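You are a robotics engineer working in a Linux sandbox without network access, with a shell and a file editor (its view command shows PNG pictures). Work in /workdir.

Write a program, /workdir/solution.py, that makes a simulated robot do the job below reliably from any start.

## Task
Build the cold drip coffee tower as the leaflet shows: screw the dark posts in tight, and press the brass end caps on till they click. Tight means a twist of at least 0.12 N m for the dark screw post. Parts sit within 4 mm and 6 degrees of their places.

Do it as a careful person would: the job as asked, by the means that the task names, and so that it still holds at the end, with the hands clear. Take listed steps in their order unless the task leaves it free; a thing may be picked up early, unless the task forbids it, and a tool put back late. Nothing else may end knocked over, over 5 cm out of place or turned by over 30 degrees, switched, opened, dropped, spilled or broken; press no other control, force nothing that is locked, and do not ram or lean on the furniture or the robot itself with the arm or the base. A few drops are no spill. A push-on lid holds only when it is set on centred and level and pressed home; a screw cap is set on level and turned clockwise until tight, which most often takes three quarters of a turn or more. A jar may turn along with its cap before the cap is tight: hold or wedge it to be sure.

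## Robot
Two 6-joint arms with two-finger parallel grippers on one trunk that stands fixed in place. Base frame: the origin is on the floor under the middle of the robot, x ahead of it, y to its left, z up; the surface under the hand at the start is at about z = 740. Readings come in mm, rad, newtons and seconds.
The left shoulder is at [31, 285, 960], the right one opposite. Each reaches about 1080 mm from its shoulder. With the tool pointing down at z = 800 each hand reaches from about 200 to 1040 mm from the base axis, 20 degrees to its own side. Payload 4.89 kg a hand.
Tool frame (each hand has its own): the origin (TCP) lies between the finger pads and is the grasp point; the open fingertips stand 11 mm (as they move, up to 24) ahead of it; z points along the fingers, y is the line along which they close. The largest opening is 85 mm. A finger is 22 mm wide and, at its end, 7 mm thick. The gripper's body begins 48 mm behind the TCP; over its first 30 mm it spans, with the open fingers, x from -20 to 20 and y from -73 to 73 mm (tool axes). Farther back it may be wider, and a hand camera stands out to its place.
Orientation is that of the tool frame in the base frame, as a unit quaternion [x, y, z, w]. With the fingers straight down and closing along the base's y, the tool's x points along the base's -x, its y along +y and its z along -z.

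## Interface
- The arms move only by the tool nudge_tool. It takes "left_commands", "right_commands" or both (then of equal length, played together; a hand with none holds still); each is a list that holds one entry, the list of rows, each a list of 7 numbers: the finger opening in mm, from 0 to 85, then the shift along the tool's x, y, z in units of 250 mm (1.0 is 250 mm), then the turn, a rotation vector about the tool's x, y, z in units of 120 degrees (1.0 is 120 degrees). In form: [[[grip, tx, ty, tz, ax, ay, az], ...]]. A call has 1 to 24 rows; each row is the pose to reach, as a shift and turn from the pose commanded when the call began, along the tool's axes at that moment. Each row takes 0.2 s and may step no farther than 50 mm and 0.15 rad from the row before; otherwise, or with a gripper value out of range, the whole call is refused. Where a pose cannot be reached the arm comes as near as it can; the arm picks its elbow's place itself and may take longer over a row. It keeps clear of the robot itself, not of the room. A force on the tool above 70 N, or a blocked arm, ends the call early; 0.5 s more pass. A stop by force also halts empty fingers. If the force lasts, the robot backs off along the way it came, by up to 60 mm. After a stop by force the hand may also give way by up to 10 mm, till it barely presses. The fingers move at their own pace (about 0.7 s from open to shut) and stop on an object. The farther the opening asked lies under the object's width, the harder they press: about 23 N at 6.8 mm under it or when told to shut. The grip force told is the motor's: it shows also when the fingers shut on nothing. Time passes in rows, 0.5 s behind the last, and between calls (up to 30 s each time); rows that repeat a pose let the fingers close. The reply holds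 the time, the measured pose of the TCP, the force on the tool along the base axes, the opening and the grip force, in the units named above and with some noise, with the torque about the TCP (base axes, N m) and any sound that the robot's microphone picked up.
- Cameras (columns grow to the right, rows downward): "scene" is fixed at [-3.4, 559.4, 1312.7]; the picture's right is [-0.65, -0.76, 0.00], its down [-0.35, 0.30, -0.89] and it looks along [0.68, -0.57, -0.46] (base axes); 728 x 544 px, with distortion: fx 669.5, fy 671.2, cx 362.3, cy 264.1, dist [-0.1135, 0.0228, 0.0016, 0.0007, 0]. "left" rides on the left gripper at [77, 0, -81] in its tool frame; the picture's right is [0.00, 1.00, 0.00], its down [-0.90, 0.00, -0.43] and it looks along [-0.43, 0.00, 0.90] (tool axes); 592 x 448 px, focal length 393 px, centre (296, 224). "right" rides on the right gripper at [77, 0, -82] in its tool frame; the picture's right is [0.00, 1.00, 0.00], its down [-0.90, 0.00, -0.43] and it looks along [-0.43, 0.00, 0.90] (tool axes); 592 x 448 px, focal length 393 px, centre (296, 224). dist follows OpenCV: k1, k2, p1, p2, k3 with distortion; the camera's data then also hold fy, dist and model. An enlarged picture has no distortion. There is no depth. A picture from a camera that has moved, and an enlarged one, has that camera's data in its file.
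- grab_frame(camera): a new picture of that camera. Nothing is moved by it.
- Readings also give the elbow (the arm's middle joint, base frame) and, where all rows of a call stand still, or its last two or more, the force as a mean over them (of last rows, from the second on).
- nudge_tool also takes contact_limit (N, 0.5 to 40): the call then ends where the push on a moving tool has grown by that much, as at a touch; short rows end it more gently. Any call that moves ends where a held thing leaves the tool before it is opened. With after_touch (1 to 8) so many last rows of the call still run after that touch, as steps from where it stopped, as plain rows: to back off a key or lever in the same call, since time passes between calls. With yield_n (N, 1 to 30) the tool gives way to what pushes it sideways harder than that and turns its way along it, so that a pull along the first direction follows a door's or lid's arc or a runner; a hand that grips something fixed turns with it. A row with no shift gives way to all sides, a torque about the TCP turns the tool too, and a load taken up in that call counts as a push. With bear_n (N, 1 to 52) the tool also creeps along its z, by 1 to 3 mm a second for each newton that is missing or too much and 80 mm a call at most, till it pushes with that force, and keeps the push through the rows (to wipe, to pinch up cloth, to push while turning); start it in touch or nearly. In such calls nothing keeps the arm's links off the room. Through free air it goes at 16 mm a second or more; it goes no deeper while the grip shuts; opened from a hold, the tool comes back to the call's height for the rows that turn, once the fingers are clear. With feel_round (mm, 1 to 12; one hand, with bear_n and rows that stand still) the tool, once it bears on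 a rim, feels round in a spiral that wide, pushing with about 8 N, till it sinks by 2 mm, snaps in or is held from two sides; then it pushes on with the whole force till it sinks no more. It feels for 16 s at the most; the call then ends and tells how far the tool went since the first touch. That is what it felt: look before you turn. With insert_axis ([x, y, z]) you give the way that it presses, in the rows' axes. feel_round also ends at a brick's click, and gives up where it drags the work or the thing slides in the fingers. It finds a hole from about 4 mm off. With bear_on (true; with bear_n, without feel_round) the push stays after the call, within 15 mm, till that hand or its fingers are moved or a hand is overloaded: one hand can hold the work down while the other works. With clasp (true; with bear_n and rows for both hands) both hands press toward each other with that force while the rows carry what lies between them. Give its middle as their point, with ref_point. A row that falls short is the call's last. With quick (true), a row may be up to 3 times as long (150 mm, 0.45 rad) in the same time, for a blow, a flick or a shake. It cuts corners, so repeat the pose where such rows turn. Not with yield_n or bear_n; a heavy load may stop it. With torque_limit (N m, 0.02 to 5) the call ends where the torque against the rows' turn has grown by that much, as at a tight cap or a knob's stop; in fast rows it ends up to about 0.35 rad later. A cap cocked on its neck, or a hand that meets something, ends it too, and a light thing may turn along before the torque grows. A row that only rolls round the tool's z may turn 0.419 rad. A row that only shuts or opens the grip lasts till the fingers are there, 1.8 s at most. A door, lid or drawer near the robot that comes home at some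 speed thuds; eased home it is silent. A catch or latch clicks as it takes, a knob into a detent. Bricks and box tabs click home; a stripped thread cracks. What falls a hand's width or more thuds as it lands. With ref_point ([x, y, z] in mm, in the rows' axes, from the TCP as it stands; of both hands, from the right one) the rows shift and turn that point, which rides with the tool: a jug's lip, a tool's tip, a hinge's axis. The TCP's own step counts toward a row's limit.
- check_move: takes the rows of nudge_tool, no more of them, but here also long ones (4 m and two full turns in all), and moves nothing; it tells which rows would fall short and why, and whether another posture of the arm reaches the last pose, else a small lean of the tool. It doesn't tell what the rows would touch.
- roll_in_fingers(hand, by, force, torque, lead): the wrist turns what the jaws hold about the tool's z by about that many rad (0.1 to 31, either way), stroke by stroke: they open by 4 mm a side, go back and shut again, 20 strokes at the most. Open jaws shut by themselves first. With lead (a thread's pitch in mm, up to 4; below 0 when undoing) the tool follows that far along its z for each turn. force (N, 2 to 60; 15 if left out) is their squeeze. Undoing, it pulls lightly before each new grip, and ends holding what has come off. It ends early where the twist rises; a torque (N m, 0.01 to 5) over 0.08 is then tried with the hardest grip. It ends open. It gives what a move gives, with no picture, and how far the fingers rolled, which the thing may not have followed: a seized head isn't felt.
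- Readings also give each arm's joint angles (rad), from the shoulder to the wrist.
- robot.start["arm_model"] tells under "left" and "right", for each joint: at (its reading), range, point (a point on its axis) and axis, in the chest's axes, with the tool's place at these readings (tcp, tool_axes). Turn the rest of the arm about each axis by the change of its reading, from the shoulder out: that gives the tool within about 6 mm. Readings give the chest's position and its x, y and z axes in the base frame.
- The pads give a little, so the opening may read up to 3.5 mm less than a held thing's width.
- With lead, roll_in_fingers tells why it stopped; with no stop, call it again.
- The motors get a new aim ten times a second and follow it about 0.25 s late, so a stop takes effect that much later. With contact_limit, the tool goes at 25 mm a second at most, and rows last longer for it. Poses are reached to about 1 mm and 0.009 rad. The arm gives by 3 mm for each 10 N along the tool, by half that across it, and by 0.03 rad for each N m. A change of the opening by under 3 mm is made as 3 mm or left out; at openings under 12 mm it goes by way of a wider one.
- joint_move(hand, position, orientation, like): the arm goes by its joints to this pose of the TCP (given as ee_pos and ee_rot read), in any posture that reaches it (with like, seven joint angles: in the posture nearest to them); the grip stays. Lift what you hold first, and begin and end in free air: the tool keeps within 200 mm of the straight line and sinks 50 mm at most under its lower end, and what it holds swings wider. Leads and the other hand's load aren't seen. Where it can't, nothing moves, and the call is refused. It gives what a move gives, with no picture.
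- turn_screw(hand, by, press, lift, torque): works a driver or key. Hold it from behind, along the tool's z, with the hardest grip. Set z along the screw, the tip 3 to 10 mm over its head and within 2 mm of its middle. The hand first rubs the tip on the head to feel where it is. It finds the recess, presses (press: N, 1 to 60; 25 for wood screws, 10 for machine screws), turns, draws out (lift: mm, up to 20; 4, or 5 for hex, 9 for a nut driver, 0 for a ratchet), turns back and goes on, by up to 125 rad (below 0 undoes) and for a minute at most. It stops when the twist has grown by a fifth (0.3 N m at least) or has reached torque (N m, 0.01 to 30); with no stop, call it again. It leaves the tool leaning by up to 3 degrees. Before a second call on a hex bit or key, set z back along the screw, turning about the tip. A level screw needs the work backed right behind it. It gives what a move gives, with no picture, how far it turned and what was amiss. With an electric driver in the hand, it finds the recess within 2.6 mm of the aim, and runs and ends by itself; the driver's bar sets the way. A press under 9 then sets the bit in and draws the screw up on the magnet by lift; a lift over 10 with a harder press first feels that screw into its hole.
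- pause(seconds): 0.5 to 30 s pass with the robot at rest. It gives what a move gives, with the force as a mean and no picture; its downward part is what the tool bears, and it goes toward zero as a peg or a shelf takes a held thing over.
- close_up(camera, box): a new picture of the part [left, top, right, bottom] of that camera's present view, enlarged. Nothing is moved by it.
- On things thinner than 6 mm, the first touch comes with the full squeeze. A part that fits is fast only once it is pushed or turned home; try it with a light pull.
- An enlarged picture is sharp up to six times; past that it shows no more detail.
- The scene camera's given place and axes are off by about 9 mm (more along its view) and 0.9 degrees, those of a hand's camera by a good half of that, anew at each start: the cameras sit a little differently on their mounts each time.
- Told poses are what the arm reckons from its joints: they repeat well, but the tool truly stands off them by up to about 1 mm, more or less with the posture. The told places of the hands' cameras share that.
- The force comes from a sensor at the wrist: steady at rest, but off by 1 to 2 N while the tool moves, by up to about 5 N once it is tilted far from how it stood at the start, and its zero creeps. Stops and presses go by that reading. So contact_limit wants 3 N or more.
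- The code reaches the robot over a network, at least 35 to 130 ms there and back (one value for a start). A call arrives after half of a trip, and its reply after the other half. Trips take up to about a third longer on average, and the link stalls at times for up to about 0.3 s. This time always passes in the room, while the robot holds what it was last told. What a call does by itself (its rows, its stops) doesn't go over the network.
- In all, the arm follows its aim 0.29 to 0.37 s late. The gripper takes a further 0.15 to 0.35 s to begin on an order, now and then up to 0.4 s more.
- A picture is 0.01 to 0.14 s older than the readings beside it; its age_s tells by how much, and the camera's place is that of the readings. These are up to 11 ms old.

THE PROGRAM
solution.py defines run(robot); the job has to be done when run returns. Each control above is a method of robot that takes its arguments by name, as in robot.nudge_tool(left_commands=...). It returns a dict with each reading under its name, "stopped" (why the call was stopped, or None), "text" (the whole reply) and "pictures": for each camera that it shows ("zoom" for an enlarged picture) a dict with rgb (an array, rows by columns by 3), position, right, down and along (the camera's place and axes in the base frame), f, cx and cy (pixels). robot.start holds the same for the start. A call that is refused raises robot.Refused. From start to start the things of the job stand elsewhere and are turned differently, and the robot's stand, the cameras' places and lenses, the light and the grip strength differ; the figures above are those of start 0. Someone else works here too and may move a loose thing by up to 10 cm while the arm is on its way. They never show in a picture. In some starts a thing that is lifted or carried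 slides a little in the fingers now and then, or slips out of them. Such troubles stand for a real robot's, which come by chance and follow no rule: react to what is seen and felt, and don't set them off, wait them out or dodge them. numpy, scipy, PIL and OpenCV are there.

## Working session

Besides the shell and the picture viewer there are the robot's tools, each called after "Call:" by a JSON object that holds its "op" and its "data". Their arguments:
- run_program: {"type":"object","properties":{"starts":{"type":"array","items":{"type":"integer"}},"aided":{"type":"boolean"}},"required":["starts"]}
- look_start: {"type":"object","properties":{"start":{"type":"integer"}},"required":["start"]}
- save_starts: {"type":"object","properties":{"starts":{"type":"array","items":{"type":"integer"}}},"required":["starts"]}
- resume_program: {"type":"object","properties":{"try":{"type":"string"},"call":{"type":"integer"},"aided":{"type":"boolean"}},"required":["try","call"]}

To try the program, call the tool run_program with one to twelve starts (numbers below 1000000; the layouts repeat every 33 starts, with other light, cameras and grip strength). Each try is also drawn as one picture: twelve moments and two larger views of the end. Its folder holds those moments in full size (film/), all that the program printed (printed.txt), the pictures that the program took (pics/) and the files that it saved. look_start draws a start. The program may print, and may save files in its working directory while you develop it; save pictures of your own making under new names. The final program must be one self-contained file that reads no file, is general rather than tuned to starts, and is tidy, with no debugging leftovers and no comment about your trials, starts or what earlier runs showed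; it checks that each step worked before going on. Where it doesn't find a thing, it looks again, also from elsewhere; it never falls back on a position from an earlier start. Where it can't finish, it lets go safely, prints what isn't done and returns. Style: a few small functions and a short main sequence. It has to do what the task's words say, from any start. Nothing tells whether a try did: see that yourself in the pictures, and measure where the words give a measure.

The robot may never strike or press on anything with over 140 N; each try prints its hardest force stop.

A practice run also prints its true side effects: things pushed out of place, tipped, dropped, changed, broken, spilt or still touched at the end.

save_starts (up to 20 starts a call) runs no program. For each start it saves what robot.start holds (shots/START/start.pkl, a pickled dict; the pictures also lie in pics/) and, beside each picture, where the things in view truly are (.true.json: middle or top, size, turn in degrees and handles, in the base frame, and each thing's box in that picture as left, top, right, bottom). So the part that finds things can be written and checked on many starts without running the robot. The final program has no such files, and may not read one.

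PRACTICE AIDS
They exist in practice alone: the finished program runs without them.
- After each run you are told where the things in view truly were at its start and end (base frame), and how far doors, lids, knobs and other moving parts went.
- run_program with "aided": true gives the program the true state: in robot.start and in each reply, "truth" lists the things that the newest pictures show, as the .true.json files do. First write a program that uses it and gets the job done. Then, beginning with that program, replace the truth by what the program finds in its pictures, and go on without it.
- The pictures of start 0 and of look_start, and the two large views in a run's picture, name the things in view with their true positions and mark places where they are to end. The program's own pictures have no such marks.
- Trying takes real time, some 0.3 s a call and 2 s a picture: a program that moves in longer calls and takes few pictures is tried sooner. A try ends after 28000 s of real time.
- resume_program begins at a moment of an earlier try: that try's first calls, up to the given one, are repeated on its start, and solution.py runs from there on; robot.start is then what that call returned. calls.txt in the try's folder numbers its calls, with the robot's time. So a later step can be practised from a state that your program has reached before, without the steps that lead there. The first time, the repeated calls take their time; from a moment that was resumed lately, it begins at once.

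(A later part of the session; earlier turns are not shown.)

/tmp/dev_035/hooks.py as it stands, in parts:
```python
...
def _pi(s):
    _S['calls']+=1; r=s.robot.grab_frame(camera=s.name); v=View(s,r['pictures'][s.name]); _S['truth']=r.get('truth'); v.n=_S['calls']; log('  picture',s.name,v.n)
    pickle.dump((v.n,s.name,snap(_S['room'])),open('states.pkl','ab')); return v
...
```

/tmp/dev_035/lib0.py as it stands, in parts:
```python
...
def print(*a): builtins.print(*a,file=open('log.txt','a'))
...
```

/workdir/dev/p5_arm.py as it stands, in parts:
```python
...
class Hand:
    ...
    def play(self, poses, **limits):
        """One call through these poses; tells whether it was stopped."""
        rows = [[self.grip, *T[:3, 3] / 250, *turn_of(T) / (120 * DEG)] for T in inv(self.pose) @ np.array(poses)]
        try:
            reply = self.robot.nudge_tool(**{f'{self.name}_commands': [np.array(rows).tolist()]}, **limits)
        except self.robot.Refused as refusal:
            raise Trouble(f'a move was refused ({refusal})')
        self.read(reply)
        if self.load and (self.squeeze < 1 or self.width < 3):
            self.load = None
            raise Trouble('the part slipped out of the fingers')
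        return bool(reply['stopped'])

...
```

View /workdir/runs/037_start450/film.png

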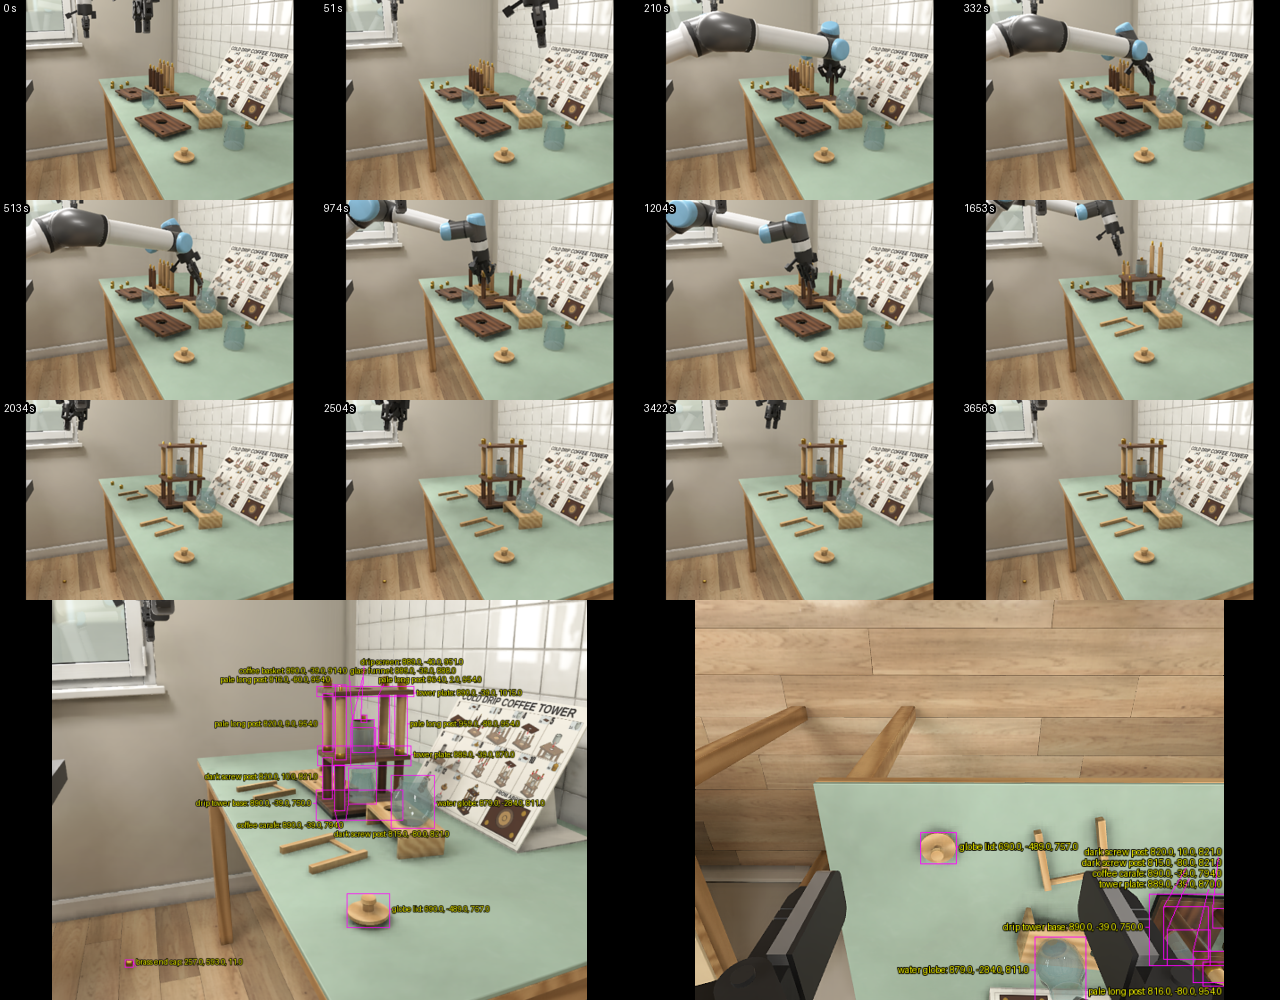

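```bash
cd /workdir && awk '$2>1800 && $2<2060' runs/037_start450/calls.txt | tr '\n' ';' | sed 's/nudge_tool/n/g; s/grab_frame/G/g; s/ s / /g'; echo; wc -l dev/p*.py; cat mk.sh; grep -n "^def \|^class \|^    def " dev/p5*.py dev/p6*.py dev/p7*.py
```

```text
715 1803.0 n;716 1803.0 G;717 1811.6 n;718 1815.5 n;719 1815.5 G;720 1816.9 n;721 1820.9 n;722 1824.2 n;723 1824.3 G;724 1826.6 n;725 1830.1 n;726 1831.6 n;727 1831.6 G;728 1834.0 n;729 1836.9 n;730 1841.2 n;731 1845.5 n;732 1850.2 n;733 1852.4 n;734 1852.5 G;735 1854.1 n;736 1857.4 n;737 1859.9 n;738 1861.4 n;739 1866.2 n;740 1867.5 n;741 1871.2 n;742 1871.2 G;743 1879.2 n;744 1882.9 n;745 1883.0 G;746 1885.0 n;747 1888.8 n;748 1891.9 n;749 1891.9 G;750 1894.3 n;751 1897.8 n;752 1899.0 n;753 1899.1 G;754 1901.4 n;755 1904.5 n;756 1906.4 n;757 1908.1 n;758 1912.7 n;759 1912.7 G;760 1915.2 n;761 1915.3 G;762 1918.6 n;763 1918.7 G;764 1922.0 n;765 1922.1 G;766 1924.6 n;767 1924.7 G;768 1927.2 n;769 1927.2 G;770 1930.6 n;771 1930.7 G;772 1933.0 n;773 1933.0 G;774 1935.4 n;775 1935.4 G;776 1939.0 n;777 1940.7 n;778 1943.0 n;779 1943.0 G;780 1945.3 n;781 1945.4 G;782 1948.9 n;783 1949.0 G;784 1952.3 n;785 1952.3 G;786 1954.7 n;787 1954.7 G;788 1957.1 n;789 1957.1 G;790 1960.5 n;791 1960.5 G;792 1963.5 n;793 1963.5 G;794 1965.8 n;795 1965.9 G;796 1969.5 n;797 1973.4 n;798 1973.4 G;799 1975.1 n;800 1975.2 G;801 1978.1 n;802 1978.2 G;803 1999.0 n;804 1999.0 G;805 2001.6 n;806 2001.6 G;807 2005.3 n;808 2005.4 G;809 2007.7 n;810 2007.8 G;811 2010.3 n;812 2010.4 G;813 2013.7 n;814 2013.8 G;815 2016.1 n;816 2016.2 G;817 2018.5 n;818 2018.5 G;819 2021.5 n;820 2021.5 G;821 2025.8 n;822 2028.1 n;823 2028.2 G;824 2030.5 n;825 2030.6 G;826 2033.9 n;827 2033.9 G;828 2036.3 n;829 2036.3 G;830 2038.7 n;831 2038.7 G;832 2042.0 n;833 2042.1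 G;834 2044.4 n;835 2044.5 G;836 2047.2 n;837 2047.3 G;838 2050.6 n;839 2050.7 G;
   69 dev/p1_geometry.py
  247 dev/p2_kinds.py
  268 dev/p3_vision.py
  237 dev/p4_search.py
  139 dev/p5_arm.py
  387 dev/p6_plan.py
  640 dev/p7_task.py
    9 dev/plot.py
 1996 total
#!/bin/bash
# mk.sh [extra files...] : dev build ; mk.sh final : clean build
cd /workdir
if [ "$1" = final ]; then cat dev/p[1-7]_*.py > solution.py; else cat dev/p[1-7]_*.py dev/hooks.py "$@" > solution.py; fi
python -m py_compile solution.py && wc -l solution.py
dev/p5_arm.py:5:class Trouble(Exception):
dev/p5_arm.py:14:def finger_tip(width):
dev/p5_arm.py:19:def hand_balls(opening, width=None):
dev/p5_arm.py:35:def tool_pose(q):
dev/p5_arm.py:43:def arm_posture(side, tools):
dev/p5_arm.py:69:class Hand:
dev/p5_arm.py:72:    def __init__(self, robot, name, side):
dev/p5_arm.py:80:    def read(self, reply):
dev/p5_arm.py:86:    def picture(self):
dev/p5_arm.py:89:    def config(self, tool):
dev/p5_arm.py:96:    def play(self, poses, **limits):
dev/p5_arm.py:109:    def set_grip(self, opening):
dev/p5_arm.py:114:    def glide(self, goal, step=None, **limits):
dev/p5_arm.py:128:    def move(self, goal, within=3.0, **limits):
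dev/p6_plan.py:8:def backed(tool, distance=BACK_OFF):
dev/p6_plan.py:12:def raised(tool, height):
dev/p6_plan.py:16:class Seat:
dev/p6_plan.py:19:    def __init__(self, kind, offset):
dev/p6_plan.py:23:class Room:
dev/p6_plan.py:26:    def __init__(self, robot):
dev/p6_plan.py:33:    def others(self, *things):
dev/p6_plan.py:36:    def having(self, things):
dev/p6_plan.py:42:    def of_kind(self, *kinds):
dev/p6_plan.py:45:    def tower(self):
dev/p6_plan.py:48:    def empty_seats(self):
dev/p6_plan.py:51:    def goal(self, seat):
dev/p6_plan.py:54:    def gaps(self, centres, radii, things):
dev/p6_plan.py:67:    def clearance(self, hand, tools, balls, things):
dev/p6_plan.py:76:def hanging(part):
dev/p6_plan.py:82:def way_cost(room, hand, waypoints, balls):
dev/p6_plan.py:100:def low_ways(start, goal):
dev/p6_plan.py:110:def ways(start, goal, loaded):
dev/p6_plan.py:128:def route(room, hand, goal):
dev/p6_plan.py:145:def travel(room, hand, goal, feel=0.0):
dev/p6_plan.py:158:def parking(hand):
dev/p6_plan.py:162:def park(room, hand):
dev/p6_plan.py:167:def make_way(room, hand):
dev/p6_plan.py:173:def look(room, hand, point, distance, yaw=0.0, lean=-10 * DEG):
dev/p6_plan.py:193:def plate_holds():
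dev/p6_plan.py:201:def round_holds(kind):
dev/p6_plan.py:225:def holds(kind):
dev/p6_plan.py:229:def alike(hold, other):
dev/p6_plan.py:233:def pinch_height(tool, width):
dev/p6_plan.py:238:def lever_of(thing, hold):
dev/p6_plan.py:243:def aims(kind, where, hold):
dev/p6_plan.py:248:def awkwardness(hand, tools):
dev/p6_plan.py:252:def rise_of(room, kind, where, things):
dev/p6_plan.py:259:def aim_costs(room, hand, tools, hold, rise, things):
dev/p6_plan.py:271:def stroke_costs(costs):
dev/p6_plan.py:279:class Grip:
dev/p6_plan.py:282:    def __init__(self, room, thing, lift, hand, hold):
dev/p6_plan.py:290:    def costs(self):
dev/p6_plan.py:298:def grips(room, *parts):
dev/p6_plan.py:306:def easiest(room, options, goal, screwed):
dev/p6_plan.py:327:def has_ways(room, plan):
dev/p6_plan.py:339:def best_plan(room, options, goal, screwed=False):
dev/p6_plan.py:352:def drag_gain(room, thing, shift):
dev/p6_plan.py:362:def drag_starts(thing, way):
dev/p6_plan.py:373:def best_drag(room, thing):
dev/p7_task.py:5:def sweep(room, again=False):
dev/p7_task.py:18:def lacking(room, kinds):
dev/p7_task.py:22:def seek(room, views, kinds, **standards):
dev/p7_task.py:30:def search(room, views, kinds):
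dev/p7_task.py:38:def close_looks(room, thing):
dev/p7_task.py:49:def examine(room, views, parts):
dev/p7_task.py:57:def search_closely(room, views):
dev/p7_task.py:72:def taken_by(hand, views):
dev/p7_task.py:76:def first_survey(room):
dev/p7_task.py:103:def is_captive(room, part):
dev/p7_task.py:108:def recheck(room, views):
dev/p7_task.py:130:def survey(room):
dev/p7_task.py:140:def measure_tower(room, hand, views, screens, reach):
dev/p7_task.py:153:def inspect_tower(room, hand):
dev/p7_task.py:161:def seams_shown(post, view):
dev/p7_task.py:174:def slide_of(hand, view):
dev/p7_task.py:180:    def slipped(slide, swing, tool=view.tool):
dev/p7_task.py:183:    def likeness(slip):
dev/p7_task.py:197:def sits_as_thought(hand, view):
dev/p7_task.py:206:def swing_of(part, view):
dev/p7_task.py:222:def inspect_load(hand, view):
dev/p7_task.py:241:def reach_for(room, plan):
dev/p7_task.py:260:def close_on(hand, hold):
dev/p7_task.py:274:def pick_up(room, plan):
dev/p7_task.py:285:def aim_at(hand, goal):
dev/p7_task.py:293:def lower(hand, aim):
dev/p7_task.py:304:def release(room, hand):
dev/p7_task.py:313:def put_down(room, hand, above):
dev/p7_task.py:320:def twist_taken(hand, foot, slack):
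dev/p7_task.py:331:def screw_tight(hand, foot, stroke):
dev/p7_task.py:335:    def at(angle):
dev/p7_task.py:339:    def reached():
dev/p7_task.py:359:def press_home(hand):
dev/p7_task.py:374:def seat_goal(room, seat, view, load):
dev/p7_task.py:385:def fit_in(room, plan, seat):
dev/p7_task.py:413:def stands_proud(post, views, screens):
dev/p7_task.py:419:def confirm(room, hand, seat, part):
dev/p7_task.py:440:def install(room, plan, seat):
dev/p7_task.py:461:def stopovers(room, thing):
dev/p7_task.py:479:def way_aside(room, thing, goal=None, away_from=None):
dev/p7_task.py:491:def set_aside(room, thing, goal=None, away_from=None):
dev/p7_task.py:506:def clear_around(room, thing, way_out):
dev/p7_task.py:516:def drag_clear(room, thing):
dev/p7_task.py:533:def off_base(room, thing):
dev/p7_task.py:538:def in_the_way(room, thing):
dev/p7_task.py:550:def make_room(room):
dev/p7_task.py:556:def free_up(room, parts, goal):
dev/p7_task.py:562:def advance(room, seat):
dev/p7_task.py:578:def clear_hand(room, hand):
dev/p7_task.py:587:def seats_on(base):
dev/p7_task.py:593:def build(room):
dev/p7_task.py:619:def withdraw(room):
dev/p7_task.py:629:def run(robot):
```

```bash
cd /workdir && cat dev/p6*.py
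```

```text
# ---------------------------------------------------------------- planning

BACK_OFF = 70.0   # how far behind a grip the hand stops to look


def backed(tool, distance=BACK_OFF):
    return tool @ pose((0, 0, -distance))


def raised(tool, height):
    return moved(tool, UP * height)


class Seat:
    """A place in the tower, and the part that has been put there."""

    def __init__(self, kind, offset):
        self.kind, self.offset, self.part = kind, pose(offset), None


class Room:
    """What is known of the table and the things on it."""

    def __init__(self, robot):
        self.hands = [Hand(robot, 'left', 1), Hand(robot, 'right', -1)]
        self.things, self.seats, self.measured_by = [], [], None
        self.tried = []               # the plans that were begun for the seat in hand
        self.table = np.array([[430, -600, TABLE], [1130, 600, TABLE]])
        self.floor = TABLE + 220      # the hands keep this high until the table has been seen

    def others(self, *things):
        return [t for t in self.things if t not in things]

    def having(self, things):
        """The room as it would be with just these things in it."""
        room = copy(self)
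        room.things = things
        return room

    def of_kind(self, *kinds):
        return [t for t in self.things if t.kind in kinds]

    def tower(self):
        return self.of_kind(BASE) + [seat.part for seat in self.seats if seat.part in self.things]

    def empty_seats(self):
        return [seat for seat in self.seats if seat.part not in self.things]

    def goal(self, seat):
        return self.of_kind(BASE)[0].pose @ seat.offset

    def gaps(self, centres, radii, things):
        """The least distance from each set of balls to the table, the walls and these things, up to 40 mm."""
        x, y, z = np.moveaxis(centres, -1, 0)
        (_, right, _), (back, left, _) = self.table.min(0), self.table.max(0)
        gaps = np.min([z - self.floor, back - x, left + 220 - y, y - right + 220], 0)
        low, high = centres.min((0, 1)) - 120, centres.max((0, 1)) + 120
        for thing in things:
            middle, size = thing.middle, thing.kind.size
            if (middle + size > low).all() and (middle - size < high).all():
                near = norm(centres - middle) < radii + size + 40
                gaps[near] = np.minimum(gaps[near], thing.gap(centres[near]))
        return np.minimum((gaps - radii).min(-1), 40)

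    def clearance(self, hand, tools, balls, things):
        """For each pose of the tool: the room around the balls that ride on it and around the arm."""
        centres = np.einsum('nij,bj->nbi', tools[:, :3, :3], balls[:, :3]) + tools[:, None, :3, 3]
        arm, radii = arm_posture(hand.side, tools)[:2]
        centres, radii = np.concatenate([centres, arm], 1), np.r_[balls[:, 3], radii]
        to_parked_arm = np.maximum(hand.side * centres[..., 1] + 360, 1110 - centres[..., 2]) - radii
        return np.minimum(self.gaps(centres, radii, things), to_parked_arm.min(-1))


def hanging(part):
    """Balls that fill the part, and the room below it that it would take up after sliding in the fingers."""
    balls = part.balls()
    return np.vstack([balls, balls - [0, 0, max(8, part.kind.height / 5), 0]])


def way_cost(room, hand, waypoints, balls):
    """The length of a way, counting tight places and those where a load could fall far many times; infinite if barred."""
    legs = [np.linspace(a, b, 2 + int(norm((b - a) * [1, 1, 1, 150, 200, 200]) / 14))[1:]
            for a, b in zip(waypoints, waypoints[1:])]
    tools = tool_pose(np.vstack([waypoints[0], *legs]))
    _, _, strain, roll = arm_posture(hand.side, tools)
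    if np.isinf(strain[3:]).any() or abs(np.diff(roll)).max() > 1:
        return np.inf
    gaps = room.clearance(hand, tools, balls, room.things)
    if gaps.min() < min(6, gaps[0] - 1, gaps[-1] - 1):
        return np.inf
    cost = 1 + 30 * ramp(gaps, 35, 0) ** 3
    if hand.load:
        x, _, z = (tools @ hand.load.pose)[:, :3, 3].T
        cost = cost / 2 + ((z - TABLE) / 200) ** 2 + 3 * ramp(x - room.table[:, 0].min(), 80, -20)
    return cost.sum() + 2 * len(legs)


def low_ways(start, goal):
    """Ways that cross low and climb only when they are near the goal."""
    bearing = np.arctan2(*(start - goal)[1::-1])
    for z, turn, away, late in product(start[2] + np.array([0, 30, 70, 120, 170]), (0, -0.8, 0.8), (70, 120, 180), (0, 1)):
        near = goal[:2] + away * np.array([np.cos(bearing + turn), np.sin(bearing + turn)])
        if z < goal[2] - 40:
            turned = (start if late else goal)[3:]
            yield [start, np.r_[start[:2], z, start[3:]], np.r_[near, z, turned], np.r_[near, goal[2:]], goal]


def ways(start, goal, loaded):
    """Lists of ways from start to goal: first straight, or up, across and down; then by other stops."""
    low, top = sorted([start[2], goal[2]])
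    over = [[start, np.r_[start[:2], z, start[3:]], np.r_[goal[:2], z, goal[3:]], goal]
            for z in [*top + np.array([0, 30, 60, 100, 150, 210, 280]), *np.arange(low + 60, top - 30, 70)]]
    yield [[start, goal], *over, *(low_ways(start, goal) if loaded else ())]
    chance = np.random.default_rng(0)
    for lowest in 4 * (top, low):
        batch = []
        for _ in range(40):
            ends = [q + chance.uniform(0, 1) * np.r_[-120 * tool_pose(q[None])[0, :3, 2], 0, 0, 0] for q in (start, goal)]
            z, inward = lowest + chance.uniform(0, 300), chance.uniform(0, 200, 2)
            stops = [np.r_[q[0] - d * (q[0] > 560), q[1], z, q[3:]] for q, d in zip((start, goal), inward)]
            middle = (stops[0] + stops[1]) / 2 + chance.normal(0, [100, 100, 40, 0.3, 0.2, 0])
            batch.append([start, *(q for q in (ends[0], stops[0], middle, stops[1], ends[1]) if chance.random() < 0.6), goal])
        yield batch


def route(room, hand, goal):
    """The stops by which the hand, with what it holds, gets round everything known to the goal; or None."""
    balls = hand_balls(hand.width)
    if hand.load:
        load = hanging(Thing(hand.load.kind, hand.pose @ hand.load.pose))
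        balls = np.vstack([balls, np.c_[apply(inv(hand.pose), load[:, :3]), load[:, 3]]])
    best, best_cost = None, np.inf
    for batch in ways(hand.config(hand.pose), hand.config(goal), hand.load):
        for way in batch:
            way = [way[0]] + [b for a, b in zip(way, way[1:]) if norm(b - a) > 0.01]
            cost = way_cost(room, hand, way, balls) if len(way) > 1 else 0
            best, best_cost = (way, cost) if cost < best_cost else (best, best_cost)
        if best_cost < 170:
            break
    return best


def travel(room, hand, goal, feel=0.0):
    """Takes the hand to the goal; over the last feel mm it goes slowly and stops at a touch."""
    stops = route(room, hand, goal)
    if stops is None:
        raise Trouble(f'the {hand.name} hand has no free way')
    if feel and len(stops) > 1:
        stops[-1] = stops[-1] + (stops[-2] - stops[-1]) * min(1, feel / max(norm((stops[-2] - stops[-1])[:3]), 1))
    for stop in stops[1:]:
        hand.move(tool_pose(stop[None])[0], 5.0)
    if feel:
        hand.move(goal, 5.0, step=5, contact_limit=12)


def parking(hand):
    return upright(450, 450 * hand.side, 1150) @ DOWN


def park(room, hand):
    if norm(hand.pose[:3, 3] - parking(hand)[:3, 3]) > 10:
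        travel(room, hand, parking(hand))


def make_way(room, hand):
    for other in room.hands:
        if other is not hand:
            park(room, other)


def look(room, hand, point, distance, yaw=0.0, lean=-10 * DEG):
    """A picture of the point from about that far, with the tool at about that yaw and lean."""
    q = np.array([[0, 0, 0, yaw + a, tilt, 0, d] for a in np.arange(-60, 61, 20) * DEG
                  for tilt in np.arange(-20, 41, 10) * DEG for d in distance * np.array([0.85, 1, 1.15])])
    tools = tool_pose(q[:, :6])
    cameras = tools @ hand.mount
    tools[:, :3, 3] = point - q[:, 6:] * cameras[:, :3, 2] - cameras[:, :3, 3]
    gaps = room.clearance(hand, tools, hand_balls(hand.width), room.things)
    cost = arm_posture(hand.side, tools)[2] + abs(q[:, 3] - yaw) + 2 * abs(q[:, 4] - lean) + 3 * abs(q[:, 6] / distance - 1)
    cost = np.where(gaps > 25, cost, np.inf)
    if np.isinf(cost.min()):
        return []
    travel(room, hand, tools[cost.argmin()])
    return [hand.picture()]


Hold = namedtuple('Hold', 'tool width opening cost')
SPINS = np.array([upright(0, 0, 0, a * DEG) for a in range(0, 360, 15)])


def plate_holds():
    """One finger in the middle hole and one on the long or the short edge."""
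    for (x, y, yaw), width, cost in (((0, 41, 0), 41.8, 0), ((56, 0, 90), 72, 1)):
        for flip, (tilt, depth) in product((0, 180), [(tilt, 14) for tilt in range(-24, 25, 8)] + [(-6, 2), (0, 3), (6, 2)]):
            turn = upright(x, y, 5, (yaw + flip) * DEG) @ pose(turn=(0, -tilt * DEG, 0)) @ DOWN
            yield Hold(backed(turn, finger_tip(width) - depth), width, width + SPARE, cost + abs(tilt) / 8 + (14 - depth) / 2)


def round_holds(kind):
    """Both pads flat against one of the part's bands, at every tilt and depth that the hand has room for."""
    across, back = np.array(list(product(np.arange(-10, 11), np.arange(1.5, 36)))).T
    for (low, high), tilt, depth in product(kind.bands, range(-180, 180, 15), (2, 4.5, 7, 13, 20)):
        for z in np.linspace(low + 1, high - 1, 2 + int((high - low) / 12)):
            turn = pose(UP * z, (0, -tilt * DEG, 0)) @ DOWN
            pad = apply(turn, np.c_[across, 0 * back, depth - back])
            half = np.sqrt(np.maximum(kind.radius_at(pad[:, 2]) ** 2 - pad[:, 0] ** 2, 0))
            width, touch = 2 * half.max(), half > half.max() - 0.3
            touched, within_pad = pad[touch, 2], np.minimum(back, 11 - abs(across))[touch].max()
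            if touched.min() < low or touched.max() > high or width < 2 * kind.radius_at(z) - 0.3 or within_pad < 4:
                continue
            tool, shut, wide = backed(turn, finger_tip(width) - depth), hand_balls(width)[PADS:], hand_balls(width + SPARE)
            tests = [(tool, shut)] + [(backed(tool, d), wide) for d in (0, 15, 30)]
            if all((kind.gap(apply(T, balls[:, :3])) > balls[:, 3] + 0.5).all() for T, balls in tests):
                overlap = high - pad[abs(pad[:, 0]) < 4, 2].min()
                cost = 1.5 * ramp(np.ptp(touched), 28, 4) + 2 * ramp(overlap, 26, 4) + ramp(depth, 8, 2)
                cost += 3 * ramp(within_pad, 7.5, 4) + 2 * (low != kind.bands[0][0])
                yield Hold(tool, width, width + SPARE, cost)
                if depth == 7:
                    yield Hold(tool, width, width + SPARE / 2, cost + 4)


@lru_cache(None)
def holds(kind):
    return sorted(plate_holds() if kind is PLATE else round_holds(kind), key=lambda hold: hold.cost)


def alike(hold, other):
    return hold.tool[:3, 2] @ other.tool[:3, 2] > 0.99


def pinch_height(tool, width):
    """The height along a part at which the fingertips are, given the tool's pose in the part's frame."""
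    return apply(tool, UP * finger_tip(width))[2]


def lever_of(thing, hold):
    """How far, on the level, the part's weight acts from the fingertips when it is lifted with this hold."""
    return abs(pinch_height(hold.tool, hold.width) - thing.kind.middle[2]) * np.sin(tilt_of(thing.pose))


def aims(kind, where, hold):
    """The poses of the tool that have this hold on the part at that pose."""
    return where @ SPINS[::12 if kind is PLATE else 1] @ hold.tool


def awkwardness(hand, tools):
    return arm_posture(hand.side, tools)[2] + 3 * (1 + tools[:, 2, 2]) + 4 * abs(tools[:, 2, 1])


def rise_of(room, kind, where, things):
    """How far the part has to be raised from that pose to be well clear."""
    balls, heights = hanging(Thing(kind, where)), np.arange(35, 136, 10)
    gaps = room.gaps(balls[:, :3] + heights[:, None, None] * UP, balls[:, 3], things)
    return heights[np.argmax(gaps >= min(15, gaps.max() - 1))]


def aim_costs(room, hand, tools, hold, rise, things):
    """How awkward each of these poses is for gripping or letting go; infinite where it can't be done."""
    stages = [tools, backed(tools, 20), backed(tools, 45), backed(tools), raised(tools, rise / 2), raised(tools, rise)]
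    cost = np.max([awkwardness(hand, T) for T in stages[::3] + stages[-1:]], 0)
    able = np.isfinite(cost)
    if able.any():
        balls, poses = hand_balls(hold.opening, hold.width), np.concatenate([T[able] for T in stages])
        tips, rest = (room.clearance(hand, poses, b, things).reshape(6, -1).min(0) for b in np.split(balls, [PADS]))
        cost[able] += np.where((tips > 1.5) & (rest > 3), 2 * ramp(tips, 5, 1) + 4 * ramp(rest, 18, 2) ** 2, np.inf)
    return cost


def stroke_costs(costs):
    """For turning clockwise from each aim through those before it: the cost, and the angle that is free."""
    worst = np.maximum.accumulate([np.roll(costs, k) for k in range(11)], 0)[3:]
    angles = np.arange(3, 11) * 15 * DEG
    totals = worst + 3 / angles[:, None]
    return totals.min(0), angles[totals.argmin(0)]


class Grip:
    """One hold of one hand on a part as it lies; picks are the poses of the tool that have it."""

    def __init__(self, room, thing, lift, hand, hold):
        self.room, self.thing, self.lift, self.hand, self.hold = room, thing, lift, hand, hold
        self.picks = aims(thing.kind, thing.pose, hold)
        failures = sum((plan.hand is hand) * (1 + alike(plan.hold, hold)) for plan in room.tried[1:])
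        self.cost = hold.cost + lever_of(thing, hold) / 10 + 0.7 * failures
        self.least = self.cost + awkwardness(hand, self.picks).min()

    @cached_property
    def costs(self):
        things = self.room.others(self.thing)
        return self.cost + aim_costs(self.room, self.hand, self.picks, self.hold, self.lift, things)


Plan = namedtuple('Plan', 'cost hand thing hold pick lift place drop stroke')


def grips(room, *parts):
    """All ways to take one of the parts, those that promise most first."""
    lifts = [rise_of(room, part.kind, part.pose, room.others(part)) for part in parts]
    options = [Grip(room, part, lift, hand, hold)
               for part, lift in zip(parts, lifts) for hand, hold in product(room.hands, holds(part.kind))]
    return sorted((grip for grip in options if grip.least < np.inf), key=lambda grip: grip.least)


def easiest(room, options, goal, screwed):
    """The easiest pair of a grip and a pose for letting go at the goal, or None."""
    best, drop = Plan(np.inf, *[None] * 8), None
    for grip in options:
        hand, hold, kind, things = grip.hand, grip.hold, grip.thing.kind, room.others(grip.thing)
        places = aims(kind, goal, hold)
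        least = awkwardness(hand, places).min() + 1.1 * screwed
        if grip.least + least >= best.cost or grip.costs.min() + least >= best.cost:
            continue
        drop = drop or rise_of(room, kind, goal, things)
        to_place, strokes = aim_costs(room, hand, places, hold, drop, things), np.zeros(len(places))
        if screwed:
            to_place, strokes = stroke_costs(to_place)
        rolls = [arm_posture(hand.side, T)[3] for T in (grip.picks, places)]
        costs = grip.costs[:, None] + to_place + 0.1 * (abs(rolls[0][:, None] - rolls[1]) + abs(rolls[0][:, None]))
        i, j = np.unravel_index(costs.argmin(), costs.shape)
        if costs[i, j] < best.cost:
            best = Plan(costs[i, j], hand, grip.thing, hold, grip.picks[i], grip.lift, places[j], drop, strokes[j])
    return best if best.hand else None


def has_ways(room, plan):
    """Whether the hand finds its way to the part, with the part to the goal, and from there back."""
    home, others = parking(plan.hand), room.having(room.others(plan.thing))
    coming, laden, leaving = (copy(plan.hand) for _ in range(3))
    coming.width, coming.pose = plan.hold.opening, home
    laden.width, laden.pose = plan.hold.width, raised(plan.pick, plan.lift)
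    laden.load = Thing(plan.thing.kind, inv(plan.hold.tool))
    leaving.width, leaving.pose = 85, backed(plan.place)
    legs = (room, coming, backed(plan.pick)), (others, laden, raised(plan.place, plan.drop)), (others, leaving, home)
    return all(route(*leg) for leg in legs)


def best_plan(room, options, goal, screwed=False):
    """The easiest way to bring a part to the goal by one of these grips, or None."""
    for _ in range(4):
        plan = easiest(room, options, goal, screwed)
        if plan is None or has_ways(room, plan):
            return plan
        options = [grip for grip in options if grip.hand is not plan.hand or not alike(grip.hold, plan.hold)]


SHUT = Hold(None, 0.0, 0.0, 0.0)
Drag = namedtuple('Drag', 'cost hand tool shift')


def drag_gain(room, thing, shift):
    """How much more room and how much better a reach that shift gives the part; minus infinity if it is barred."""
    balls = thing.balls()
    centres = balls[:, :3] + np.linspace(0, 1, 6)[:, None, None] * shift
    gaps = np.min([t.gap(centres) for t in room.others(thing)], 0) - balls[:, 3]
    x = centres[..., 0].mean(1)
    merit = np.minimum(gaps, 50).mean(1) - 0.5 * abs(x - np.clip(x, room.table[:, 0].min() + 100, 850))
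    return merit[-1] - merit[0] if gaps.min() > min(gaps[0].min(), 0) - 2 else -np.inf


def drag_starts(thing, way):
    """Points for the shut fingertips, behind the part or on top of it, each with the length of its stroke."""
    balls, middle = thing.balls(), thing.middle
    level = apply(thing.pose, thing.kind.hull)[:, 2].min()
    in_line = balls[abs((balls[:, :3] - middle) @ np.cross(UP, way)) < 12]
    behind = max((middle - in_line[:, :3]) @ way + in_line[:, 3], default=thing.kind.size) + 16
    yield np.r_[(middle - behind * way)[:2], level + 1], 70
    for x, y, z, radius in balls[::len(balls) // 12 + 1]:
        yield np.array([x, y, z + radius]), 20


def best_drag(room, thing):
    """The best way to draw a part that can't be gripped to a better place with the shut fingers, or None."""
    turns = tool_pose(DEG * np.array([[0, 0, 0, yaw, tilt, 0] for yaw in range(-180, 180, 30) for tilt in (0, 15, 30, 45)]))
    turns = backed(turns, finger_tip(0))
    turns[:, 2, 3] += 3 + 10 * abs(turns[:, 2, 0])
    drags = []
    for way in (upright(0, 0, 0, np.arctan2(*thing.pose[1::-1, 2])) @ SPINS[::2])[:, :3, 0]:
        gains = {length: drag_gain(room, thing, length * way) for length in (20, 70)}
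        for (point, length), hand in product(drag_starts(thing, way), room.hands):
            tools, shift = moved(turns, point), length * way
            if gains[length] > 1:
                costs = aim_costs(room, hand, tools, SHUT, 40, room.things) - gains[length] / 2
                costs += aim_costs(room, hand, moved(tools, shift), SHUT, 40, room.others(thing))
                drags.append(Drag(costs.min(), hand, tools[costs.argmin()], shift))
    return min((drag for drag in drags if drag.cost < np.inf), key=score_of, default=None)
```

```bash
cd /workdir && cat > /tmp/m.py <<'E'
import glob,os,sys,cv2,json,numpy as np
ims=[]
run='runs/037_start450'
F=sorted(glob.glob(run+'/pics/*.png'),key=lambda f:int(os.path.basename(f).split('_')[0]))
F=[f for f in F if 715<=int(os.path.basename(f).split('_')[0])<=762]
for f in F:
    j=f[:-4]+'.json'
    if os.path.exists(j):
        d=json.load(open(j)); print(os.path.basename(f), d.get('position'), d.get('along'))
    im=cv2.resize(cv2.imread(f),(444,336)); cv2.putText(im,os.path.basename(f),(5,18),0,.55,(0,255,255),2); ims.append(im)
while len(ims)%4: ims.append(ims[0]*0)
cv2.imwrite('pics/v2.png',np.vstack([np.hstack(ims[k:k+4]) for k in range(0,len(ims),4)]))
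E
python /tmp/m.py; sed -n '238,320p;355,460p;556,640p' dev/p7_task.py; sed -n '69,139p' dev/p5_arm.py
```

```text
720_left.png [739.4, 63.3, 1121.8] [0.544, -0.3557, -0.76]
727_left.png [724.8, 72.0, 1126.3] [0.539, -0.3556, -0.7635]
733_left.png [762.0, 185.1, 980.9] [0.8005, -0.1999, -0.5649]
737_left.png [795.4, 176.3, 920.6] [0.7967, -0.1995, -0.5706]
743_left.png [725.2, -21.6, 1099.8] [0.6911, -0.4503, -0.5653]
750_left.png [696.4, -3.2, 1095.5] [0.6917, -0.4507, -0.5643]
753_right.png [694.1, -39.9, 1151.1] [0.5764, -0.0022, -0.8172]
757_right.png [639.0, 270.2, 893.3] [0.1601, -0.6401, -0.7514]
761_right.png [643.9, 252.0, 824.8] [0.1585, -0.6405, -0.7515]
             *product((2.5, -2.5), repeat=2), (6, 0), (-6, 0)]


def reach_for(room, plan):
    """Brings the open fingers round the part, having seen from near that it is there."""
    hand, thing, expected = plan.hand, plan.thing, plan.thing.pose
    room.tried.append(plan)
    thing.doubted = True
    make_way(room, hand)
    hand.set_grip(plan.hold.opening)
    if route(room, hand, backed(plan.pick)) is None:
        park(room, hand)
    travel(room, hand, backed(plan.pick), feel=50)
    if not follow([thing], [hand.picture()], room.things, leeway(thing, 7)) > (FAIR if len(room.tried) < 4 else SEEN):
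        raise Trouble(f'the {thing.kind.name} is not where it was')
    aim = thing.pose @ inv(expected) @ plan.pick
    hand.move(backed(aim, 45), 1.0, step=5, contact_limit=12)
    hand.glide(aim, 4, contact_limit=8)
    if norm(hand.pose[:3, 3] - aim[:3, 3]) > 4:
        raise Trouble(f'the fingers met something on their way to the {thing.kind.name}')


def close_on(hand, hold):
    """Shuts the fingers on the part, a little deeper if they miss it; gives the part's pose in the tool's frame."""
    for deeper in (0, 3):
        if deeper:
            hand.set_grip(hold.opening)
            hand.glide(backed(hand.pose, -deeper), 1.5, contact_limit=6)
        hand.set_grip(hold.width - SQUEEZE * (1 + hand.levered))
        if hand.squeeze >= 1 and abs(hand.width - hold.width) < 5:
            return inv(backed(hold.tool, -deeper))
        if hand.squeeze >= 1:
            break
    raise Trouble('the fingers did not close on the part')


def pick_up(room, plan):
    hand, thing = plan.hand, plan.thing
    reach_for(room, plan)
    hand.levered = lever_of(thing, plan.hold) > 8
    held = close_on(hand, plan.hold)
    room.things.remove(thing)
    hand.load, hand.came_from = Thing(thing.kind, held), raised(hand.pose, plan.lift)
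    hand.first_sight = hand.picture(), held
    hand.move(hand.came_from, step=6)


def aim_at(hand, goal):
    """The pose of the tool, turned as little as may be, that puts the part in the fingers at the goal."""
    part = hand.pose @ hand.load.pose
    spin = yaw_of(inv(goal) @ part)
    spin -= wrap(spin, np.pi) if hand.load.kind is PLATE else 0
    return goal @ upright(0, 0, 0, spin) @ inv(hand.load.pose)


def lower(hand, aim):
    """Goes down till the part bears on something; gives how far above the aim that is."""
    for _ in range(2):
        if hand.pose[2, 3] < aim[2, 3] + 8 or not hand.glide(raised(aim, 5), 3, contact_limit=6):
            if not hand.glide(raised(aim, -10), 1.2, contact_limit=5):
                return -np.inf
        if hand.pose[2, 3] < aim[2, 3] + 2:
            break
    return hand.pose[2, 3] - aim[2, 3]


def release(room, hand):
    """Opens the fingers and backs away."""
    if hand.load:
        room.things.append(Thing(hand.load.kind, hand.pose @ hand.load.pose))
        room.things[-1].doubted, hand.load = True, None
    hand.set_grip(min(hand.width + SPARE, 85))
    hand.glide(backed(hand.pose), 8, contact_limit=15)


def put_down(room, hand, above):
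    """Takes the part to that pose, sets it down on what is beneath and lets go."""
    travel(room, hand, above)
    hand.glide(raised(above, TABLE - above[2, 3]), 3, contact_limit=5)
    release(room, hand)


def twist_taken(hand, foot, slack):
        turned, slack = turned + angle, hand.twist
    raise Trouble('the post does not get tight')


def press_home(hand):
    """Presses the cap down till it clicks, and tells whether it did; between tries the cap is left to right itself."""
    for k, force in enumerate((22, 22, 30)):
        if k:
            cap, hand.load = hand.load, None
            hand.set_grip(OPEN_ON_POST)
            hand.glide(raised(hand.pose, -2), 1, contact_limit=5)
            hand.load = cap
        hand.set_grip(0)
        hand.glide(raised(hand.pose, -force), force / 20, contact_limit=force)
        if 'snap' in hand.heard or 'click' in hand.heard:
            return True
    return False


def seat_goal(room, seat, view, load):
    """Where the part belongs: at its place over the base, as nearly as the mouth of the part below it allows."""
    goal = room.goal(seat)
    for below in room.of_kind(CARRIERS.get(seat.kind)):
        seen = copy(below)
        follow([seen], [view], room.others(below) + [load], sliding(2.5))
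        off_centre = (seen.middle - goal[:3, 3]) * [1, 1, 0]
        goal = moved(goal, unit(off_centre) * max(norm(off_centre) - PLAY, 0))
    return goal


def fit_in(room, plan, seat):
    """Lowers the held part into its seat; where it catches, tries again a little to the side."""
    hand, start, heights = plan.hand, THREAD * (seat.kind is DARK_POST), []
    travel(room, hand, raised(plan.place, plan.drop))
    for ahead, aside in SIDESTEPS:
        view = hand.picture()
        load = inspect_load(hand, view)
        if seat.kind is PLATE and len(room.tried) < 4 and not sits_as_thought(hand, view):
            raise Trouble('the plate has shifted in the fingers')
        if seat.kind is not PLATE and measure_tower(room, hand, [view], room.things + [load], 4) < SEEN:
            raise Trouble('the tower is not where it was')
        goal = seat_goal(room, seat, view, load)
        closing = hand.pose[:3, 1] * [1, 1, 0]
        aim = aim_at(hand, moved(goal, ahead * np.cross(UP, closing) + aside * closing + start * UP))
        hand.move(raised(aim, plan.drop - start), 0.6, step=6)
        hand.heard = ''
        heights.append(lower(hand, aim))
        if -10 < heights[-1] < 4.5 and (seat.kind is not CAP or press_home(hand)):
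            return goal
        hand.move(raised(aim, plan.drop - start), step=6)
        hand.levered = hand.levered or seat.kind in (LID, SCREEN)
        if heights.count(-np.inf) == 3:
            for below in room.of_kind(CARRIERS.get(seat.kind)):
                below.doubted = True
            break
    raise Trouble(f'the {seat.kind.name} does not go into its place')


def stands_proud(post, views, screens):
    """Whether the pictures show the post higher up than that."""
    home = post.pose[2, 3]
    return follow([post], views, screens, sliding(0, rise=THREAD + 1)) > FOUND and post.pose[2, 3] > home + 3.5


def confirm(room, hand, seat, part):
    """Sees that the part is in its seat, from above too if the first picture leaves a doubt, and notes it there."""
    views = [hand.picture()]
    measure_tower(room, hand, views, room.things, 5)
    seated = Thing(seat.kind, room.goal(seat))
    if seat.kind is DARK_POST and stands_proud(copy(seated), views, room.others(part)):
        part.doubted = True
        raise Trouble('the post is not screwed home')
    if not follow([part], views, room.things, sliding(4)) > 0.55:
        part.pose = seated.pose
        views += look(room, hand, part.middle, 190 + part.kind.size)
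        follow([part], views, room.things, sliding(4))
    astray = norm(part.middle - seated.middle) > 4
    part.doubted = not match([seated if astray else part], views, room.others(part)) > FAIR
    if part.doubted:
        raise Trouble(f'the {seat.kind.name} is not seen in its place')
    seat.part, room.tried = part, []
    if astray or seat.kind in (DARK_POST, PALE_POST, CAP):
        part.pose = seated.pose


def install(room, plan, seat):
    """Brings one part to its seat, makes it fast and sees that it is there."""
    hand = plan.hand
    if room.measured_by is not hand:
        inspect_tower(room, hand)
    goal = room.goal(seat)
    if seat.kind is DARK_POST and norm(plan.thing.middle - apply(goal, DARK_POST.middle)) < THREAD + 2:
        reach_for(room, plan._replace(pick=moved(plan.place, plan.thing.pose[:3, 3] - goal[:3, 3])))
        part, hand.slide = plan.thing, 0.0
    else:
        pick_up(room, plan)
        goal = fit_in(room, plan, seat)
        part, hand.load = Thing(seat.kind, hand.pose @ hand.load.pose), None
        room.things.append(part)
    if seat.kind is DARK_POST:
        screw_tight(hand, part.pose[:3, 3], plan.stroke)
    release(room, hand)
    part.pose = goal
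    confirm(room, hand, seat, part)


def free_up(room, parts, goal):
    """One move that makes one of these parts easier to bring to the goal; tells whether there was one."""
    moves = [(set_aside, goal), (clear_around, way_aside), (drag_clear,), (clear_around, best_drag)]
    return any(move(room, part, *more) for move, *more in moves for part in parts)


def advance(room, seat):
    """One move towards filling the seat: puts a part in, or lays one where it is easier to take."""
    goal = room.goal(seat)
    loose = [t for t in room.others(*room.tower()) if t.kind is seat.kind]
    if not loose:
        raise Trouble(f'no {seat.kind.name} is to be found')
    loose = [t for t in loose if norm((t.pose - goal)[:2, 3]) < 25] or [t for t in loose if off_base(room, t) <= 0] or loose
    plan = best_plan(room, grips(room, *loose), goal, seat.kind is DARK_POST)
    if plan:
        awkward = tilt_of(plan.thing.pose) > 1 and (seat.kind is BASKET or len(room.tried) % 4 == 3)
        if not (awkward and set_aside(room, plan.thing, goal)):
            install(room, plan, seat)
    elif not free_up(room, loose, goal):
        raise Trouble(f'the {seat.kind.name} can not be brought to its place')


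def clear_hand(room, hand):
    """Puts back what the hand still holds and draws it away."""
    if hand.load:
        hand.glide(raised(hand.pose, 40), 6)
        put_down(room, hand, hand.came_from)
    elif room.clearance(hand, hand.pose[None], hand_balls(hand.width), room.things)[0] < 20:
        release(room, hand)


def seats_on(base):
    """The leaflet's steps, one part at a time; of four like parts the farthest goes in first."""
    return [Seat(kind, (x, y, z)) for kind, places, z in STEPS
            for x, y in sorted(places, key=lambda place: -apply(base.pose, [*place, 0])[0])]


def build(room):
    """Fills the seats in their order; after any trouble it looks at the whole table again."""
    tries, upset, fresh = Counter(), False, True
    while True:
        seat = next(iter(room.empty_seats()), None)
        if seat is None or tries[seat] == 20:
            return
        tries[seat] += 1
        try:
            if upset:
                for hand in room.hands:
                    clear_hand(room, hand)
                survey(room)
                upset, fresh = False, True
            elif not room.of_kind(BASE):
                raise Trouble('the base is not to be found')
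            elif fresh:
                make_room(room)
                fresh = False
            else:
                advance(room, seat)
        except Trouble as trouble:
            print(f'Trouble: {trouble}.')
            upset = True


def withdraw(room):
    """Ends with both hands empty and away from the work, as far as that can be done."""
    for hand in sorted(room.hands, key=lambda h: h.side * h.pose[1, 3]):
        for step in (clear_hand, lambda room, hand: hand.load and put_down(room, hand, hand.pose), park):
            try:
                step(room, hand)
            except Trouble as trouble:
                print(f'Trouble: {trouble}.')


def run(robot):
    room = Room(robot)
    try:
        first_survey(room)
        room.seats = seats_on(*room.of_kind(BASE))
        build(room)
    except Trouble as trouble:
        print(f'Stopped: {trouble}.')
    finally:
        withdraw(room)
        missing = [seat.kind.name for seat in room.empty_seats()] if room.seats else ['all parts']
        print(f'Not built in: {", ".join(missing)}.' if missing else 'The tower is built.')
class Hand:
    """One arm with its gripper and camera. load is the part that it holds, with its pose in the tool's frame."""

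    def __init__(self, robot, name, side):
        self.robot, self.name, self.side = robot, name, side
        self.grip, self.load, self.heard = 85.0, None, ''
        self.came_from, self.first_sight, self.slide, self.levered = None, None, 0.0, False
        self.mount_error, self.table_tint = np.eye(4), None
        self.read(robot.start)
        self.mount = inv(self.pose) @ camera_pose(robot.start['pictures'][name])

    def read(self, reply):
        keys = 'ee_pos', 'ee_rot', 'ft_force', 'wrist_torque', 'gripper_width', 'grip_force'
        place, turn, force, torque, self.width, self.squeeze = (reply[f'{self.name}_{key}'] for key in keys)
        self.pose, self.force, self.twist = pose(place, Rotation.from_quat(turn).as_rotvec()), np.array(force), torque[2]
        self.heard += str(reply.get('heard', ''))

    def picture(self):
        return View(self, self.robot.grab_frame(camera=self.name)['pictures'][self.name])

    def config(self, tool):
        """x, y, z, yaw, tilt and roll of that pose, with a yaw that the last joint reaches without unwinding."""
        angles = Rotation.from_matrix(tool[:3, :3] @ DOWN[:3, :3]).as_euler('ZYX') * [1, -1, 1]
        roll = arm_posture(self.side, tool[None])[3][0]
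        angles[0] = roll + wrap(angles[0] - roll)
        return np.r_[tool[:3, 3], angles]

    def play(self, poses, **limits):
        """One call through these poses; tells whether it was stopped."""
        rows = [[self.grip, *T[:3, 3] / 250, *turn_of(T) / (120 * DEG)] for T in inv(self.pose) @ np.array(poses)]
        try:
            reply = self.robot.nudge_tool(**{f'{self.name}_commands': [np.array(rows).tolist()]}, **limits)
        except self.robot.Refused as refusal:
            raise Trouble(f'a move was refused ({refusal})')
        self.read(reply)
        if self.load and (self.squeeze < 1 or self.width < 3):
            self.load = None
            raise Trouble('the part slipped out of the fingers')
        return bool(reply['stopped'])

        if opening != self.grip:
            self.grip = float(opening)
            self.play(self.pose[None])

    def glide(self, goal, step=None, **limits):
        """Goes straight to the goal, easing in and out, by at most step a row; tells whether it was stopped on the way."""
        step, turn = step or (14 if self.load else 40), 0.08 if self.load else 0.12
        start, end = self.config(self.pose), self.config(goal)
        rows = max(norm(end[:3] - start[:3]) / step, norm(end[3:] - start[3:]) / turn)
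        calls = int(rows / 21) + 1
        count = int(rows / calls) + 3
        ease = np.cumsum([min(k + 1, count - k, 3) for k in range(count)])
        for target in np.linspace(start, end, calls + 1)[1:]:
            here = self.config(self.pose)
            if self.play(tool_pose(here + np.outer(ease / ease[-1], target - here)), **limits):
                return True
        return False

    def move(self, goal, within=3.0, **limits):
        """Glides to the goal and makes sure that it is there; where it meets something, it draws back."""
        start, force = self.pose, norm(self.force)
        for _ in range(3):
            if self.glide(goal, **limits) or norm(self.force) > force + 14:
                self.glide(moved(self.pose, 30 * unit((start - self.pose)[:3, 3])), 6)
                raise Trouble(f'the {self.name} hand met something')
            miss = inv(self.pose) @ goal
            if max(norm(miss[:3, 3]), 100 * norm(turn_of(miss))) < within:
                return
        if norm(miss[:3, 3]) > 3:
            raise Trouble(f'the {self.name} hand fell short')
```

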